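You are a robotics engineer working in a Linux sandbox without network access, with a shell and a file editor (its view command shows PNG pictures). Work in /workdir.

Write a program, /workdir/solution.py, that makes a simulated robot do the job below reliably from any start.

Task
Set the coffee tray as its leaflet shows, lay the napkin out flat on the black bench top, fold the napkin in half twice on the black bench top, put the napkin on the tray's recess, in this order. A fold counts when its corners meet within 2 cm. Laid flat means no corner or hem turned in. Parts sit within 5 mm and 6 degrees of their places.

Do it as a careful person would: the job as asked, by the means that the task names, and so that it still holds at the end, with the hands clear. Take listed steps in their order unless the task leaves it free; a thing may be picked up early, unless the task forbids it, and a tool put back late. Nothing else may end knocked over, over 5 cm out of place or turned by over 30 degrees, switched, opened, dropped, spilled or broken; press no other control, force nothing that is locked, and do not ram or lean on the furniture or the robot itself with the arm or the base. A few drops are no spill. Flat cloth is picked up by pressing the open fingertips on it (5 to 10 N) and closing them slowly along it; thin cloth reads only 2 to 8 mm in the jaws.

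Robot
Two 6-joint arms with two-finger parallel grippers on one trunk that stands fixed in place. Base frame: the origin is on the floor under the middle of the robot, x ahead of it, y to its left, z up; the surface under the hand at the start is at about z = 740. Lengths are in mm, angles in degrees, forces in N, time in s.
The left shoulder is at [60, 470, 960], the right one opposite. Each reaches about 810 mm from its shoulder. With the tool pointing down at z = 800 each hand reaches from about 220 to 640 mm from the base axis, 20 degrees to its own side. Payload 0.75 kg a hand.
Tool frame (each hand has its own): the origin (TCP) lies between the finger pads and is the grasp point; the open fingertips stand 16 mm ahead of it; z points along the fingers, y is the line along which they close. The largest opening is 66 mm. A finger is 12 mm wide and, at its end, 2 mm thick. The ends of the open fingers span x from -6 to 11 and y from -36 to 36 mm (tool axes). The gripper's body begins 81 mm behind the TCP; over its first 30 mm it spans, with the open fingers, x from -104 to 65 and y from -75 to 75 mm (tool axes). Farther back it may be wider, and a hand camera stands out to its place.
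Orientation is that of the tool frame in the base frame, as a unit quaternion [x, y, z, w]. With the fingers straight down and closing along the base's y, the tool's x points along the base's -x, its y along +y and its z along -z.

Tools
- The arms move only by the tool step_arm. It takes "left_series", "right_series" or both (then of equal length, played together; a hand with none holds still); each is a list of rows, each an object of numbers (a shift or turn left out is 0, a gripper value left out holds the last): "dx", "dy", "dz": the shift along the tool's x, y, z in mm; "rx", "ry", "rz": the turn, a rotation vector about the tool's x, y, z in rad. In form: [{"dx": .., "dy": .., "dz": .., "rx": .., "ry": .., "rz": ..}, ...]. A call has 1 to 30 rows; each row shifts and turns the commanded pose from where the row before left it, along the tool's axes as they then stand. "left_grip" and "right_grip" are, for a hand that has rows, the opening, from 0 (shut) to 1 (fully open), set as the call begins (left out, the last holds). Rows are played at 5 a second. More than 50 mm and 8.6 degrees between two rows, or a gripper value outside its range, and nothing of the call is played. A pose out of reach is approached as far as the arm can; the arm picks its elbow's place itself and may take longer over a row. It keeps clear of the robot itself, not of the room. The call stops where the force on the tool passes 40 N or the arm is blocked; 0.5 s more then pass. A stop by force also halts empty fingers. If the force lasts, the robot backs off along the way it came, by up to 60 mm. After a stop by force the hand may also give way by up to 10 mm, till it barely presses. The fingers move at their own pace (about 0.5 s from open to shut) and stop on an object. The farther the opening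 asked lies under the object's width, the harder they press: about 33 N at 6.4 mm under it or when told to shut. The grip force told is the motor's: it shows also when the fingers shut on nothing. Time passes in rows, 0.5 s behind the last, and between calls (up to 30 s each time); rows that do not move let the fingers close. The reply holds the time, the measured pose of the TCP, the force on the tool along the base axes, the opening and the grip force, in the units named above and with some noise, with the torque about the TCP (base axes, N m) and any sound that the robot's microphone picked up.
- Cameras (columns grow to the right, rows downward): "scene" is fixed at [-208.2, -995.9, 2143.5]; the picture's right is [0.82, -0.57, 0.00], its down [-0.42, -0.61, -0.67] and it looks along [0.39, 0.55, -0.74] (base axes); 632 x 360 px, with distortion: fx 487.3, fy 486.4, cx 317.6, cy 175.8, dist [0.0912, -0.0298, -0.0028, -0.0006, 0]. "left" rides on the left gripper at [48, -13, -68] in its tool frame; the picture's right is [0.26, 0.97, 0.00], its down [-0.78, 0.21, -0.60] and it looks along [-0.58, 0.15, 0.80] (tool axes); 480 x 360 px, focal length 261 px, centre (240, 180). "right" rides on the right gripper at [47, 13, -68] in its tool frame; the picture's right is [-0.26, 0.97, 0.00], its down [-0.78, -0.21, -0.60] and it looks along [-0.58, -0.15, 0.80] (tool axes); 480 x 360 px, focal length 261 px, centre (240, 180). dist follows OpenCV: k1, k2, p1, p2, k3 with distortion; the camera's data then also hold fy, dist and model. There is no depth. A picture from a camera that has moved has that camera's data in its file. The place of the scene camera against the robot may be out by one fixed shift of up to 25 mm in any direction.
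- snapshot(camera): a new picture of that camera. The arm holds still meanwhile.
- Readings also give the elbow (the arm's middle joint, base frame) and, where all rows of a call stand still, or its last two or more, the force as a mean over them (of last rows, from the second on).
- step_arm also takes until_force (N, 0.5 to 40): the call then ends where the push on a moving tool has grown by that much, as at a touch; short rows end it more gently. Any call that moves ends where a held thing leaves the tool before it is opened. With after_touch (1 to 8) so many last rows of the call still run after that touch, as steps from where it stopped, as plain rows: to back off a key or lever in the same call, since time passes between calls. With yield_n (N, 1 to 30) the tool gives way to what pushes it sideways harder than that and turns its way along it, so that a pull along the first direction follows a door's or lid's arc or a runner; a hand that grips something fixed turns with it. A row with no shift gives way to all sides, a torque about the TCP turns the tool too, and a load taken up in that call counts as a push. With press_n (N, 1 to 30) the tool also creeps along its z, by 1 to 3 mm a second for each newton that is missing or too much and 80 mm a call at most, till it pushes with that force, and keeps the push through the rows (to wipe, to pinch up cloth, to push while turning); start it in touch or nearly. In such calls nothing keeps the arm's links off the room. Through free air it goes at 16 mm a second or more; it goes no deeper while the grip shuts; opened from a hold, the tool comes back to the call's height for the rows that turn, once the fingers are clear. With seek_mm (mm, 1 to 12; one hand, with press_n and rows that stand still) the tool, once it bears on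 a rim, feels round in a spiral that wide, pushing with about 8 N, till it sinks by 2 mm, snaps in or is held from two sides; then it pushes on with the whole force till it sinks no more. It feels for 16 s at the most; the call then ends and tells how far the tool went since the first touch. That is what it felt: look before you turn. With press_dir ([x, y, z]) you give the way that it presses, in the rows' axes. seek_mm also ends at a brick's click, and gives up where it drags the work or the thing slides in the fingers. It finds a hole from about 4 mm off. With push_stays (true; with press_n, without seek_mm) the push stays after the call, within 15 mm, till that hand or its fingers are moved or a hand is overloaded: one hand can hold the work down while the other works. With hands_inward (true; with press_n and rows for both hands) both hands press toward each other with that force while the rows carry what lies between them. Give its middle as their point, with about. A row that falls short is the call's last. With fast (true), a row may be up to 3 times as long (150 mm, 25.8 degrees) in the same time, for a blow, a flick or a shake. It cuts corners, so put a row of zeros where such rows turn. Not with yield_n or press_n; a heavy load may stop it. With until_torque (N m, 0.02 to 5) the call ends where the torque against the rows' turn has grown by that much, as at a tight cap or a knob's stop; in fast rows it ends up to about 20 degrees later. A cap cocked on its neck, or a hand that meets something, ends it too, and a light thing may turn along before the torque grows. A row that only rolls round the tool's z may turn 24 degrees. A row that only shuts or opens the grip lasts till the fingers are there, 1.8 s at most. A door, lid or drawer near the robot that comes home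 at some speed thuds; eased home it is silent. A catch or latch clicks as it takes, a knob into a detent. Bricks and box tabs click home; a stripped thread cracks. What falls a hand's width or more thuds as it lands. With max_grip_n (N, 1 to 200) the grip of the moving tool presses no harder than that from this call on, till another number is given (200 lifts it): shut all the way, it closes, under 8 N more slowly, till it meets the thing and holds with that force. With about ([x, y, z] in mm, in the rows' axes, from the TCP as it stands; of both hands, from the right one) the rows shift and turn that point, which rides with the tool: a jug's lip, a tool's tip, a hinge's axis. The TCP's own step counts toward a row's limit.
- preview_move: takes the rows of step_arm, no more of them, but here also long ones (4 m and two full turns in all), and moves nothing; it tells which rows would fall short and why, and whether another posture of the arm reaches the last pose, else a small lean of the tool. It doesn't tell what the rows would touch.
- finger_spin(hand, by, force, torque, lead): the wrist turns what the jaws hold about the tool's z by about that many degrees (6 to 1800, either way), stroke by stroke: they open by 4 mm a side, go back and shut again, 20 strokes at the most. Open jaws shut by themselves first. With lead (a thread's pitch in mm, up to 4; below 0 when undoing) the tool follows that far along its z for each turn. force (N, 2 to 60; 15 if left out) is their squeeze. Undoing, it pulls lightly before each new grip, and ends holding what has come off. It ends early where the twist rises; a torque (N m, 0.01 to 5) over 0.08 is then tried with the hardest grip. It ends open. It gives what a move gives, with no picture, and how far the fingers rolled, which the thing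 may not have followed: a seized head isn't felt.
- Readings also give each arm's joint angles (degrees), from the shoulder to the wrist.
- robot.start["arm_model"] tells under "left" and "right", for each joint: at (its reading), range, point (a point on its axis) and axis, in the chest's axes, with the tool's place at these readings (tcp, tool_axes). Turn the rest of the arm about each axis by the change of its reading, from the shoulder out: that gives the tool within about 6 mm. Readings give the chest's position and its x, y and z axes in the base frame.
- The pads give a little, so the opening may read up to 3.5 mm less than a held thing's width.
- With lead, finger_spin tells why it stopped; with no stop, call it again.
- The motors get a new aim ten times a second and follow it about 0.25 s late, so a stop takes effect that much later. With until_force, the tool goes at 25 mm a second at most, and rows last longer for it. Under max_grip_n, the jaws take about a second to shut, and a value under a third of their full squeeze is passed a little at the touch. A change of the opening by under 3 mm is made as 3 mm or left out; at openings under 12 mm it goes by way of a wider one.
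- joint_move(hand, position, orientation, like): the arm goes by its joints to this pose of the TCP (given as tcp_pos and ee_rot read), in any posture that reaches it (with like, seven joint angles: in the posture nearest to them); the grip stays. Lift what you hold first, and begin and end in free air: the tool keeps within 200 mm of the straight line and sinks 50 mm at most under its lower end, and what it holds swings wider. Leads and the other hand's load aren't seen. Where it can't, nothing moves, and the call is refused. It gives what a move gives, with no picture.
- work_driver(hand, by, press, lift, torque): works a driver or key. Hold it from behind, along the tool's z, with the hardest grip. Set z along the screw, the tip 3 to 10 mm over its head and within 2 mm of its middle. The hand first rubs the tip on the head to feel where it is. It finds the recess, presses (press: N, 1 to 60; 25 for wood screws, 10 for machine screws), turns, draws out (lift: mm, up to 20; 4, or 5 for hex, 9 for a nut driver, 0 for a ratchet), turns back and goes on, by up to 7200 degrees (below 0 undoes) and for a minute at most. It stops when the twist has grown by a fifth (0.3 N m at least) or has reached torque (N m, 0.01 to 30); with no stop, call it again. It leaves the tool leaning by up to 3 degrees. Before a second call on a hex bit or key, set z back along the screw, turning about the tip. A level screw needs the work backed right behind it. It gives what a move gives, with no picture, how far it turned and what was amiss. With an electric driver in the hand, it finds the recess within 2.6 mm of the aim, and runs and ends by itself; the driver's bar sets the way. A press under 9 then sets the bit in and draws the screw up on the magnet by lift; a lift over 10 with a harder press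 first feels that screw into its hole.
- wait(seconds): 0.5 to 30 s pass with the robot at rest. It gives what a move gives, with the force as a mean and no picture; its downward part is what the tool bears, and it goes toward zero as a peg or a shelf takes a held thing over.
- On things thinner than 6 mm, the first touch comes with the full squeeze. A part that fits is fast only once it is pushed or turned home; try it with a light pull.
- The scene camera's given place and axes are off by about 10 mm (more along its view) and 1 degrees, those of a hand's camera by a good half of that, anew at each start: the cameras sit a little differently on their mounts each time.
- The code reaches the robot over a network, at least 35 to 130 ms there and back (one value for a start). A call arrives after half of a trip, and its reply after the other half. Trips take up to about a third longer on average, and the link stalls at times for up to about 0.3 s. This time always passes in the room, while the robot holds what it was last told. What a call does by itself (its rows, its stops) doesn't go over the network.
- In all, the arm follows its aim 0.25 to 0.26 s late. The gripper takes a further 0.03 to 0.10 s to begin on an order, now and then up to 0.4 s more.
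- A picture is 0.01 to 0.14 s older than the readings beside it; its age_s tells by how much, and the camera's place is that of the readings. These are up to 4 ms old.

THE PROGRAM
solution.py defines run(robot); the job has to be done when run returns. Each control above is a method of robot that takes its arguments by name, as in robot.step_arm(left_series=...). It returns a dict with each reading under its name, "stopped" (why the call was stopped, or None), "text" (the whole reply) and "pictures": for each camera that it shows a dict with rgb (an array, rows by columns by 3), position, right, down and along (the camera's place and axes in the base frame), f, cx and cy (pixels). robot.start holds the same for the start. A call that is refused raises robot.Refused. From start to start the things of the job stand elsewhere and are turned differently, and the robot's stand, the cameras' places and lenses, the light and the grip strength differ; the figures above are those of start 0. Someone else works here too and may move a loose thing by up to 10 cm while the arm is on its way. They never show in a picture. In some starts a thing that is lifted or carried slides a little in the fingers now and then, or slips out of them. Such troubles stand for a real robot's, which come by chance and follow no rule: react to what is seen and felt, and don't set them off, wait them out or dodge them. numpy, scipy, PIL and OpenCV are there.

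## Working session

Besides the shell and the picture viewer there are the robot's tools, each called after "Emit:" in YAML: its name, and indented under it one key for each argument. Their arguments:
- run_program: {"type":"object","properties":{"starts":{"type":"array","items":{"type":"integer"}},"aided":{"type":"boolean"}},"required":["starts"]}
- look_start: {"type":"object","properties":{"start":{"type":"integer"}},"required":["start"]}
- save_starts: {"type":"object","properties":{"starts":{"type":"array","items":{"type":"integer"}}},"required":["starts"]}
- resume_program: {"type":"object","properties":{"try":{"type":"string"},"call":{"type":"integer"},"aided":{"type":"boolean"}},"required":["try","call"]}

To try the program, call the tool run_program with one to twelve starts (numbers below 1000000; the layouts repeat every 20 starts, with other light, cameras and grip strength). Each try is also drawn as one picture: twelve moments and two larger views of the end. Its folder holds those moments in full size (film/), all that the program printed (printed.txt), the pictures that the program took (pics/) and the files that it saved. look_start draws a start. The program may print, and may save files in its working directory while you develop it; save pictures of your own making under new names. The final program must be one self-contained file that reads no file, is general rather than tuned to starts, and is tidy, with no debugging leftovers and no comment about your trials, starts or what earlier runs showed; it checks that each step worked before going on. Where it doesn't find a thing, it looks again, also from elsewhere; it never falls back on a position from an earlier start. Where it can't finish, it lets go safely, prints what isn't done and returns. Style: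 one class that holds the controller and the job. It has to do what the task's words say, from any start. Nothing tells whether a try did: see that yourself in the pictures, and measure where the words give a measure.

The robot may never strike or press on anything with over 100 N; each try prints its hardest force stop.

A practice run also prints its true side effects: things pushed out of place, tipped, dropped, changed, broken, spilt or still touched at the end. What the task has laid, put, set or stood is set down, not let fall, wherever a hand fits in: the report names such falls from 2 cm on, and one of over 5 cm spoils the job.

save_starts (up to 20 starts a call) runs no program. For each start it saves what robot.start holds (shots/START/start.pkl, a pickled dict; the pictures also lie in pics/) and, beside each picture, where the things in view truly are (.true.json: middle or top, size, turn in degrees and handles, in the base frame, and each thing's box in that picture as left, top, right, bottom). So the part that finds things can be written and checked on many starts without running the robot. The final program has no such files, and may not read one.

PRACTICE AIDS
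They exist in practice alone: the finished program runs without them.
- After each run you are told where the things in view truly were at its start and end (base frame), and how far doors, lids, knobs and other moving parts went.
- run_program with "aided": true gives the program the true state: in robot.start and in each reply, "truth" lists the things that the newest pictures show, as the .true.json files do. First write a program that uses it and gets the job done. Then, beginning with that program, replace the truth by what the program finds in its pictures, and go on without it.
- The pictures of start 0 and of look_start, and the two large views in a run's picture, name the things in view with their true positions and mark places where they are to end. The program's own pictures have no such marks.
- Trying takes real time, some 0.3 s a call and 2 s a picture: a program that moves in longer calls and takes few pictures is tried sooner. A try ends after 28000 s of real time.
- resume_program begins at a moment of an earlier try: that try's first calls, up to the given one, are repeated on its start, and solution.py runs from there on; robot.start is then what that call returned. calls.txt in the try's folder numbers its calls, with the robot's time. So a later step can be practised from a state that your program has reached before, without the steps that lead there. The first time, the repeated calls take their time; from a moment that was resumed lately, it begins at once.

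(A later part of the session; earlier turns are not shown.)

View /tmp/m.png

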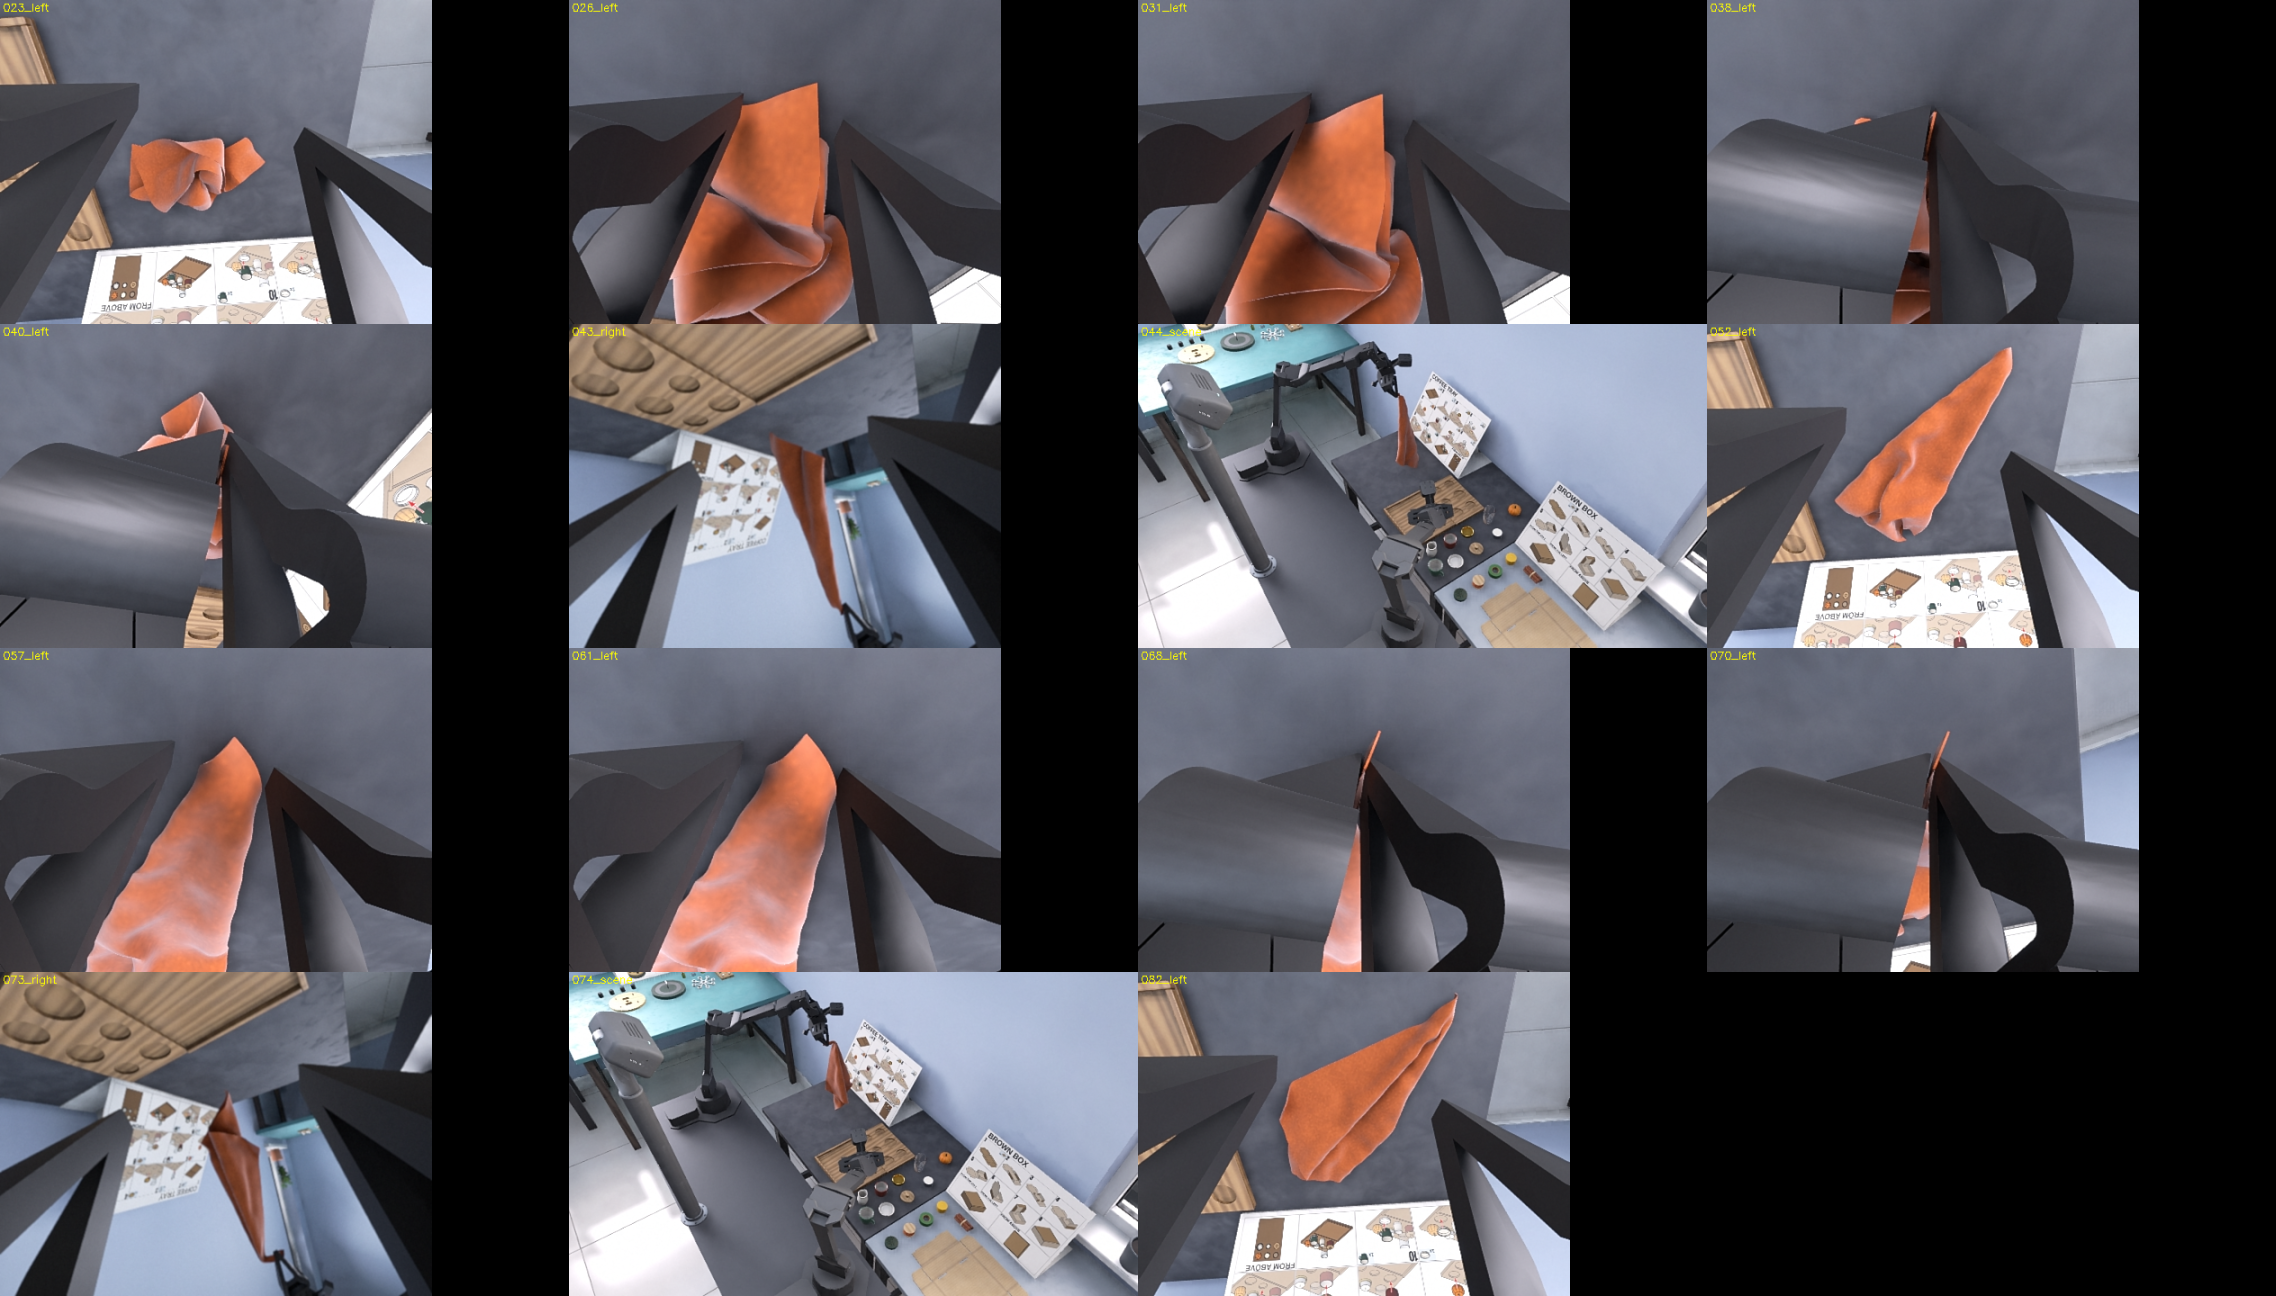

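```bash
cd /workdir && ls && wc -l src/*.py dev/*.py exp/*.py && cat src/00_head.py src/05_helpers.py
```

```text
dev
exp
pics
runs
shots
solution.py
src
start0
   40 src/00_head.py
   77 src/05_helpers.py
  181 src/10_arm.py
  100 src/20_camera.py
  199 src/30_tray.py
    3 src/80_dev.py
   10 dev/build.py
   12 dev/cal1.py
   48 dev/cal2.py
   16 dev/fing1.py
   32 dev/fing2.py
  600 dev/job.py
   97 dev/lib.py
   13 dev/mont.py
   25 dev/replay.py
   29 dev/tray1.py
   87 dev/tray2.py
   23 exp/cloth1.py
   13 exp/shape.py
 1605 total
"""Sets the coffee tray, then spreads the napkin, folds it twice and lays it in the tray's recess.

Lengths are in mm and angles in degrees.  Poses are (position, rotation matrix) in the base frame.
The tray doubles as a calibration target: every picture of it refines a model of each arm's errors.
"""
from types import SimpleNamespace as Record

import cv2
import numpy as np
from scipy import ndimage
from scipy.spatial.transform import Rotation

UP = np.array([0.0, 0.0, 1.0])
SIDE = {"left": -1, "right": 1}

# Arm: link lengths, joint limits kept a little inside the true ones, and friction dead bands.
UPPER_ARM, ELBOW_OFFSET, FOREARM, HAND = 300.0, 60.0, 300.0, 200.0
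JOINT_LOW = np.array([-100.0, -60.0, 27.0, -150.0, 12.0, -168.0])
JOINT_HIGH = np.array([100.0, 66.0, 160.0, 150.0, 120.0, 168.0])

# Gripper, in the tool frame; a finger's y counts outward from half the opening.
OPENING = 66.0
TIP = np.array([2.5, 0.0, 16.5])
FINGER_EDGES = (((5.0, 0.0, 16.65), (0.0, 0.0, 16.7), (0, 0, 1)),
                ((-3.0, 0.4, 13.4), (-16.76, 4.14, -25.0), (-1, 0, 0)),
                ((9.1, 4.4, 11.3), (13.37, 13.7, -10.0), (1, 1, 0)))
FINGER_SECTIONS = ((17.0, -2.0, 8.0, 0.0, 2.5), (-36.0, -24.0, 27.0, 4.0, 26.0), (-70.0, -22.0, 22.0, 4.0, 27.0))

# Spread of the arm errors: joint offsets, base shift, base lean, camera shift, camera turn.
ERROR_SPREAD = np.array([0.7, 0.7, 1.0, 2.5, 2.0, 2.0, 5, 5, 3, 0.35, 0.35, 5, 5, 5, 0.8, 0.8, 0.8])
ERRORS = {"left": np.arange(17), "right": np.arange(17, 34)}
TRAY_POSE = np.arange(34, 37)

# Tray, in its own frame: u points from the recess to the seats, v to the left.
BENCH_Z, RECESS_Z, PLATE_Z, RIM_Z = 740.0, 748.0, 755.0, 758.0
TRAY_HALF = np.array([172.0, 115.0])
PLATE_U, RECESS_U = 26.0, -69.0
SEATS = {"glass": (132.5, 72.8, 21.1), "dish": (132.5, 0.0, 25.6), "pumpkin": (132.5, -72.8, 23.1),
         "pot": (61.7, 72.8, 25.4), "jug": (61.7, 0.0, 19.6), "saucer": (61.7, -72.8, 27.4)}


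def turn(axis, degrees):
    """Rotation matrix about the x, y or z axis."""
    c, s = np.cos(np.radians(degrees)), np.sin(np.radians(degrees))
    if axis == "x":
        return np.array([[1, 0, 0], [0, c, -s], [0, s, c]])
    if axis == "y":
        return np.array([[c, 0, s], [0, 1, 0], [-s, 0, c]])
    return np.array([[c, -s, 0], [s, c, 0], [0, 0, 1]])


def spin(vector):
    """Rotation matrix of a rotation vector in degrees."""
    return cv2.Rodrigues(np.radians(np.asarray(vector, float)))[0]


def spin_vector(matrix):
    return np.degrees(Rotation.from_matrix(matrix).as_rotvec())


def tool_axes(heading, tilt=0.0):
    """Tool orientation whose camera looks toward `heading`; a positive tilt leans the fingers that way."""
    return turn("z", heading) @ turn("y", 180.0 - tilt)


def wrap(degrees, period=360.0):
    return (degrees + period / 2) % period - period / 2


def bearing(vector):
    return np.degrees(np.arctan2(vector[1], vector[0]))


def direction(degrees):
    """Level unit vector (or vectors) at the given bearing."""
    a = np.radians(degrees)
    return np.stack([np.cos(a), np.sin(a), np.zeros_like(a)], -1)


def length(vectors):
    return np.linalg.norm(vectors, axis=-1)


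def unit(vectors):
    return vectors / np.maximum(length(vectors), 1e-9)[..., None]


def at_height(point, z):
    return np.array([point[0], point[1], z], float)


def sample(image, pixels, outside=0.0):
    """Bilinear samples of an image at an array of (column, row) positions."""
    flat = np.clip(pixels, -1e4, 1e4).reshape(-1, pixels.shape[-2], 2).astype(np.float32)
    values = cv2.remap(image, flat, None, cv2.INTER_LINEAR, borderValue=(outside,) * 4)
    return values.reshape(pixels.shape[:-1] + image.shape[2:])


class CoffeeTrayJob:
    """Controller of the two arms, and the job that it does."""

    class Trouble(Exception):
        """A step that cannot be finished."""

    def __init__(self, robot):
        self.robot = robot
        self.reading, self.gap, self.command, self.mount = {}, {}, {}, {}
        self.note(robot.start)
        for hand in SIDE:
            position, axes = self.command[hand] = self.reading[hand]
            eye, eye_axes = self.given_pose(robot.start["pictures"][hand])
            self.mount[hand] = axes.T @ (eye - position), axes.T @ eye_axes
        self.estimate = np.zeros(37)
        self.covariance = np.diag(np.r_[ERROR_SPREAD, ERROR_SPREAD, 25, 25, 4] ** 2)
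        self.parts = {}
        self.held = {hand: None for hand in SIDE}
```

```bash
cd /workdir && cat src/10_arm.py src/20_camera.py
```

```text
    # ---------------------------------------------------------------- kinematics

    @staticmethod
    def shoulder(hand):
        return np.array([60.0, -470.0 * SIDE[hand], 960.0])

    def forward(self, hand, q):
        """Tool pose of the ideal arm."""
        side = SIDE[hand]
        axes = turn("z", side * q[0]) @ turn("y", q[1])
        position = self.shoulder(hand) + axes @ [ELBOW_OFFSET, 0.0, UPPER_ARM]
        axes = axes @ turn("y", q[2])
        position = position + FOREARM * axes[:, 2]
        axes = axes @ turn("z", side * q[3]) @ turn("y", q[4]) @ turn("z", side * q[5])
        return position + HAND * axes[:, 2], axes

    def inverse(self, hand, position, axes):
        """Joint angles of the ideal arm, elbow up; a pose out of reach gives the stretched arm."""
        side, upper = SIDE[hand], np.hypot(ELBOW_OFFSET, UPPER_ARM)
        wrist = position - HAND * axes[:, 2] - self.shoulder(hand)
        bend = np.arccos(np.clip((wrist @ wrist - upper ** 2 - FOREARM ** 2) / (2 * upper * FOREARM), -1, 1))
        crook = np.arctan2(ELBOW_OFFSET, UPPER_ARM)
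        lean = np.arctan2(np.hypot(*wrist[:2]), wrist[2])
        lean -= np.arctan2(FOREARM * np.sin(bend), upper + FOREARM * np.cos(bend))
        swing = np.arctan2(wrist[1], wrist[0])
        m = (turn("z", np.degrees(swing)) @ turn("y", np.degrees(lean + bend))).T @ axes
        return np.degrees([side * swing, lean - crook, bend + crook, side * np.arctan2(m[1, 2], m[0, 2]),
                           np.arccos(np.clip(m[2, 2], -1, 1)), side * np.arctan2(m[2, 1], -m[2, 0])])

    @staticmethod
    def weight_torques(q):
        """Rough torques of the arm's own weight at shoulder, elbow and wrist, in N m."""
        upper, fore, tool = np.sin(np.radians([q[1] + 11.3, q[1] + q[2], q[1] + q[2] + q[4]]))
        wrist = 0.65 * tool + 0.12
        elbow = 3.6 * fore + wrist
        return np.array([6.2 * upper + elbow, elbow, wrist])

    def true_pose(self, hand, q, errors=None):
        """Where the tool really is when the joints read q."""
        errors = self.estimate[ERRORS[hand]] if errors is None else errors
        position, axes = self.forward(hand, q + errors[:6])
        lean, base = spin([errors[9], errors[10], 0.0]), self.shoulder(hand)
        return base + errors[6:9] + lean @ (position - base), lean @ axes

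    def joints_for(self, hand, position, axes):
        """The joint readings at which the tool really has this pose."""
        errors = self.estimate[ERRORS[hand]]
        lean, base = spin([errors[9], errors[10], 0.0]), self.shoulder(hand)
        return self.inverse(hand, base + lean.T @ (position - base - errors[6:9]), lean.T @ axes) - errors[:6]

    def reaches(self, hand, position, axes, margin=0.0):
        q = self.joints_for(hand, position, axes)
        return bool(np.all(q > JOINT_LOW + margin) and np.all(q < JOINT_HIGH - margin))

    def joints(self, hand):
        return self.inverse(hand, *self.reading[hand])

    def pose(self, hand):
        return self.true_pose(hand, self.joints(hand))

    def camera_on_tool(self, hand, errors=None):
        errors = self.estimate[ERRORS[hand]] if errors is None else errors
        return self.mount[hand][0] + errors[11:14], spin(errors[14:17]) @ self.mount[hand][1]

    # ---------------------------------------------------------------- motion

    def note(self, reply):
        for hand in SIDE:
            axes = Rotation.from_quat(reply[hand + "_ee_rot"]).as_matrix()
            self.reading[hand] = np.array(reply[hand + "_tcp_pos"], float), axes
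            self.gap[hand] = reply[hand + "_finger_gap"]
        self.reply = reply

    def dead_band(self, q):
        """Middle and half width of the range in which a joint's command may lie off its angle at rest."""
        shoulder, elbow, wrist = self.weight_torques(q)
        return (np.array([0.0, -0.155 * shoulder, -0.11 * elbow, 0.0, -0.5 * wrist, 0.0]),
                np.array([0.17, 0.1 * shoulder, 0.17 * elbow, 0.4, 0.42, 0.45]))

    def play(self, hand, aims, gap=None, step=40.0, **options):
        """Sends the arm through these commanded joint angles; tells whether it got through unstopped."""
        rows, poses = [], []
        position, axes = self.command[hand]
        for q in aims:
            goal, goal_axes = self.forward(hand, q)
            rotation = spin_vector(axes.T @ goal_axes)
            count = int(max(1, np.ceil(length(goal - position) / step), np.ceil(length(rotation) / 8.4)))
            shift, rotation = (goal - position) / count, rotation / count
            for _ in range(count):
                values = np.r_[axes.T @ shift, np.radians(rotation)]
                rows.append(dict(zip(("dx", "dy", "dz", "rx", "ry", "rz"), values.tolist())))
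                position, axes = position + shift, axes @ spin(rotation)
                poses.append((position, axes))
        if gap is not None:
            options[hand + "_grip"] = float(np.clip(gap / OPENING, 0, 1))
        for first in range(0, len(rows), 30):
            self.note(self.robot.step_arm(**{hand + "_series": rows[first:first + 30]}, **options))
            if self.reply["stopped"]:
                self.command[hand] = self.reading[hand]
                return False
            self.command[hand] = poses[:first + 30][-1]
        return True

    def follow(self, hand, path, **options):
        """Moves through the joint angles of `path`, leading each joint by its friction."""
        aims, before = [], self.joints(hand)
        lead = self.inverse(hand, *self.command[hand]) - before
        middle, half = self.dead_band(before)
        drag = np.clip((lead - middle) / half, -1, 1)
        for q in path:
            middle, half = self.dead_band(q)
            drag = np.clip(drag + (q - before) / 0.12, -1, 1)
            aims.append(q + middle + half * drag)
            before = q
        return self.play(hand, aims, **options)

    def straight(self, hand, start, goal, step):
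        """Joint angles along the straight line between two tool poses."""
        rotation = spin_vector(start[1].T @ goal[1])
        count = int(max(1, np.ceil(length(goal[0] - start[0]) / step), np.ceil(length(rotation) / 7.0)))
        return [self.joints_for(hand, start[0] + (goal[0] - start[0]) * t, start[1] @ spin(rotation * t))
                for t in np.arange(1, count + 1) / count]

    def sweep(self, hand, start, goal, step=38.0):
        """Joint angles evenly spaced between two postures."""
        ways = [self.forward(hand, start + (goal - start) * t) for t in np.linspace(0, 1, 5)]
        travel = sum(length(b[0] - a[0]) for a, b in zip(ways, ways[1:]))
        turning = sum(length(spin_vector(a[1].T @ b[1])) for a, b in zip(ways, ways[1:]))
        count = int(max(1, np.ceil(travel / step), np.ceil(turning / 7.2)))
        return [start + (goal - start) * t for t in np.arange(1, count + 1) / count]

    def line_to(self, hand, position, axes=None, step=25.0, **options):
        start = self.pose(hand)
        goal = np.asarray(position, float), start[1] if axes is None else axes
        return self.follow(hand, self.straight(hand, start, goal, step), step=48.0, **options)

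    def swing_to(self, hand, position, axes, **options):
        goal = self.joints_for(hand, np.asarray(position, float), axes)
        return self.follow(hand, self.sweep(hand, self.joints(hand), goal), step=48.0, **options)

    def set_gap(self, hand, gap, **options):
        return self.play(hand, [self.inverse(hand, *self.command[hand])], gap=gap, **options)

    def synchronise(self, hand):
        """Makes the commanded pose known, by commanding it outright where the arm stands."""
        q = self.joints(hand)
        position, axes = self.forward(hand, q + self.dead_band(q)[0])
        try:
            self.note(self.robot.joint_move(hand=hand, position=position.tolist(), like=np.insert(q, 2, 0).tolist(),
                                            orientation=Rotation.from_matrix(axes).as_quat().tolist()))
            self.command[hand] = self.reading[hand] if self.reply["stopped"] else (position, axes)
        except self.robot.Refused:
            pass

    def settle(self, hand, position, axes, point=np.zeros(3), within=(0.6, 1.0, 0.7), tries=8):
        """Works a point of the tool onto its place against the joints' friction.

        `within` holds the level distance, the height and the angle that may remain.
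        """
        goal, target = self.joints_for(hand, position, axes), position + axes @ point
        fine = np.array([0.03, 0.04, 0.06, 0.12, 0.1, 0.25])
        pushed = np.zeros(6)
        for _ in range(tries):
            now, now_axes = self.pose(hand)
            miss = now + now_axes @ point - target
            if np.all(np.array([length(miss[:2]), abs(miss[2]), length(spin_vector(axes.T @ now_axes))]) < within):
                return True
            q = self.joints(hand)
            middle, half = self.dead_band(q)
            lead, error = self.inverse(hand, *self.command[hand]) - q - middle, goal - q
            way = np.sign(error) * (np.abs(error) > fine)
            going = np.maximum(way * lead, 0.6 * half) + 0.15 * half * (way == pushed)
            lead = np.where(way == 0, 0.8 * lead, error + way * np.minimum(going, 2.2 * half))
            pushed = way
            if not self.play(hand, [q + middle + lead]):
                return False
        return False

    def park(self, hand):
        self.swing_to(hand, [270.0, -440.0 * SIDE[hand], 1020.0], tool_axes(0))

    # ---------------------------------------------------------------- pictures

    @staticmethod
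    def given_pose(picture):
        axes = np.stack([picture["right"], picture["down"], picture["along"]], 1)
        return np.array(picture["position"], float), Rotation.from_matrix(axes).as_matrix()

    def make_view(self, camera, picture):
        eye, axes = self.given_pose(picture)
        rgb = cv2.GaussianBlur(np.asarray(picture["rgb"], np.float32), (0, 0), 0.7)
        view = Record(camera=camera, rgb=rgb, eye=eye, axes=axes, dist=picture.get("dist"),
                      focal=np.array([picture["f"], picture.get("fy", picture["f"])]),
                      centre=np.array([picture["cx"], picture["cy"]]) - 0.5,
                      free=np.ones(rgb.shape[:2], np.float32))
        if camera in SIDE:
            tool = axes @ self.mount[camera][1].T
            view.q, view.gap = self.inverse(camera, eye - tool @ self.mount[camera][0], tool), self.gap[camera]
            view.jitter = np.zeros(6)
            self.place_view(view)
        return view

    def snap(self, camera):
        return self.make_view(camera, self.robot.snapshot(camera=camera)["pictures"][camera])

    def view_pose(self, view, errors, jitter):
        position, axes = self.true_pose(view.camera, view.q, errors)
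        position, axes = position + jitter[:3], spin(jitter[3:]) @ axes
        eye, eye_axes = self.camera_on_tool(view.camera, errors)
        return (position, axes), (position + axes @ eye, axes @ eye_axes)

    def place_view(self, view):
        """Brings a hand camera's pose, and the mask of what its fingers leave free, up to the calibration."""
        view.tool, (view.eye, view.axes) = self.view_pose(view, self.estimate[ERRORS[view.camera]], view.jitter)
        view.free = np.ones(view.rgb.shape[:2], np.float32)
        for piece in self.finger_pieces(view.gap):
            self.blank(view, view.free, view.tool[0] + piece @ view.tool[1].T)

    @staticmethod
    def project(view, points, pose=None):
        """Pixels of points; those behind the camera land far outside the picture."""
        eye, axes = pose or (view.eye, view.axes)
        local = (points - eye) @ axes
        xy = local[..., :2] / np.maximum(local[..., 2:], 1e-3)
        if view.dist is not None:
            k1, k2, p1, p2, k3 = view.dist
            x, y = xy[..., 0], xy[..., 1]
            r2 = np.minimum(x * x + y * y, 1.0)
            radial = 1 + r2 * (k1 + r2 * (k2 + r2 * k3))
            xy = np.stack([x * radial + 2 * p1 * x * y + p2 * (r2 + 2 * x * x),
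                           y * radial + 2 * p2 * x * y + p1 * (r2 + 2 * y * y)], -1)
        return xy * view.focal + view.centre

    def blank(self, view, mask, points, grow=3):
        """Clears the convex outline of these points in a mask."""
        points = points[(points - view.eye) @ view.axes[:, 2] > 4]
        if len(points) > 2:
            hull = cv2.convexHull(np.clip(self.project(view, points), -5000, 5000).round().astype(np.int32))
            cv2.fillConvexPoly(mask, hull, 0)
            if grow:
                cv2.polylines(mask, [hull], True, 0, 2 * grow)

    def from_above(self, view, image, grid, outside=0.0):
        """An image resampled at a grid of points in the room."""
        return sample(image, self.project(view, grid), outside)

    @staticmethod
    def level_grid(low, high, z, pitch):
        """Points of a level rectangle; the first index runs along x, the second along y."""
        x, y = np.meshgrid(np.arange(low[0], high[0], pitch), np.arange(low[1], high[1], pitch), indexing="ij")
        return np.stack([x, y, np.full(x.shape, z)], -1)

    def across(self, view, points, tangents, outward):
        """Pixels of points on an edge, and the edge's outward normals in the picture."""
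        pixels = self.project(view, points)
        along = unit(self.project(view, points + 0.1 * tangents) - pixels)
        normals = along[:, ::-1] * [-1, 1]
        side = np.sum((self.project(view, points + 0.1 * outward) - pixels) * normals, 1)
        return pixels, normals * np.where(side < 0, -1, 1)[:, None]

    @staticmethod
    def profiles(image, free, pixels, normals, reach):
        """Slopes of an image per pixel along lines across an edge, the offsets, and where they are seen."""
        offsets = np.arange(-np.ceil(reach) - 1, np.ceil(reach) + 1.1, 0.5)
        lines = pixels[:, None] + offsets[:, None] * normals[:, None]
        return np.gradient(sample(image, lines), 0.5, axis=1), offsets, sample(free, lines) > 0.99

    @staticmethod
    def peaks(response, offsets, seen, least):
        """Offset of the strongest response on each line, and whether it is a clear one."""
        response = np.where(ndimage.minimum_filter1d(seen, 3, axis=1, mode="constant"), response, -np.inf)
        best = np.clip(response.argmax(1), 1, len(offsets) - 2)
        a, b, c = (np.maximum(response[np.arange(len(best)), best + k], -1e3) for k in (-1, 0, 1))
        found = (b > least) & (a > -1e3) & (c > -1e3) & seen[:, len(offsets) // 2]
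        return offsets[best] + 0.5 * np.clip(0.5 * (a - c) / np.minimum(a - 2 * b + c, -1e-6), -0.5, 0.5), found

    def aim(self, hand, target, distance, axes):
        """Tool position at which the hand's camera looks at a target from this distance."""
        eye, eye_axes = self.camera_on_tool(hand)
        return target - axes @ (eye + distance * eye_axes[:, 2])
```

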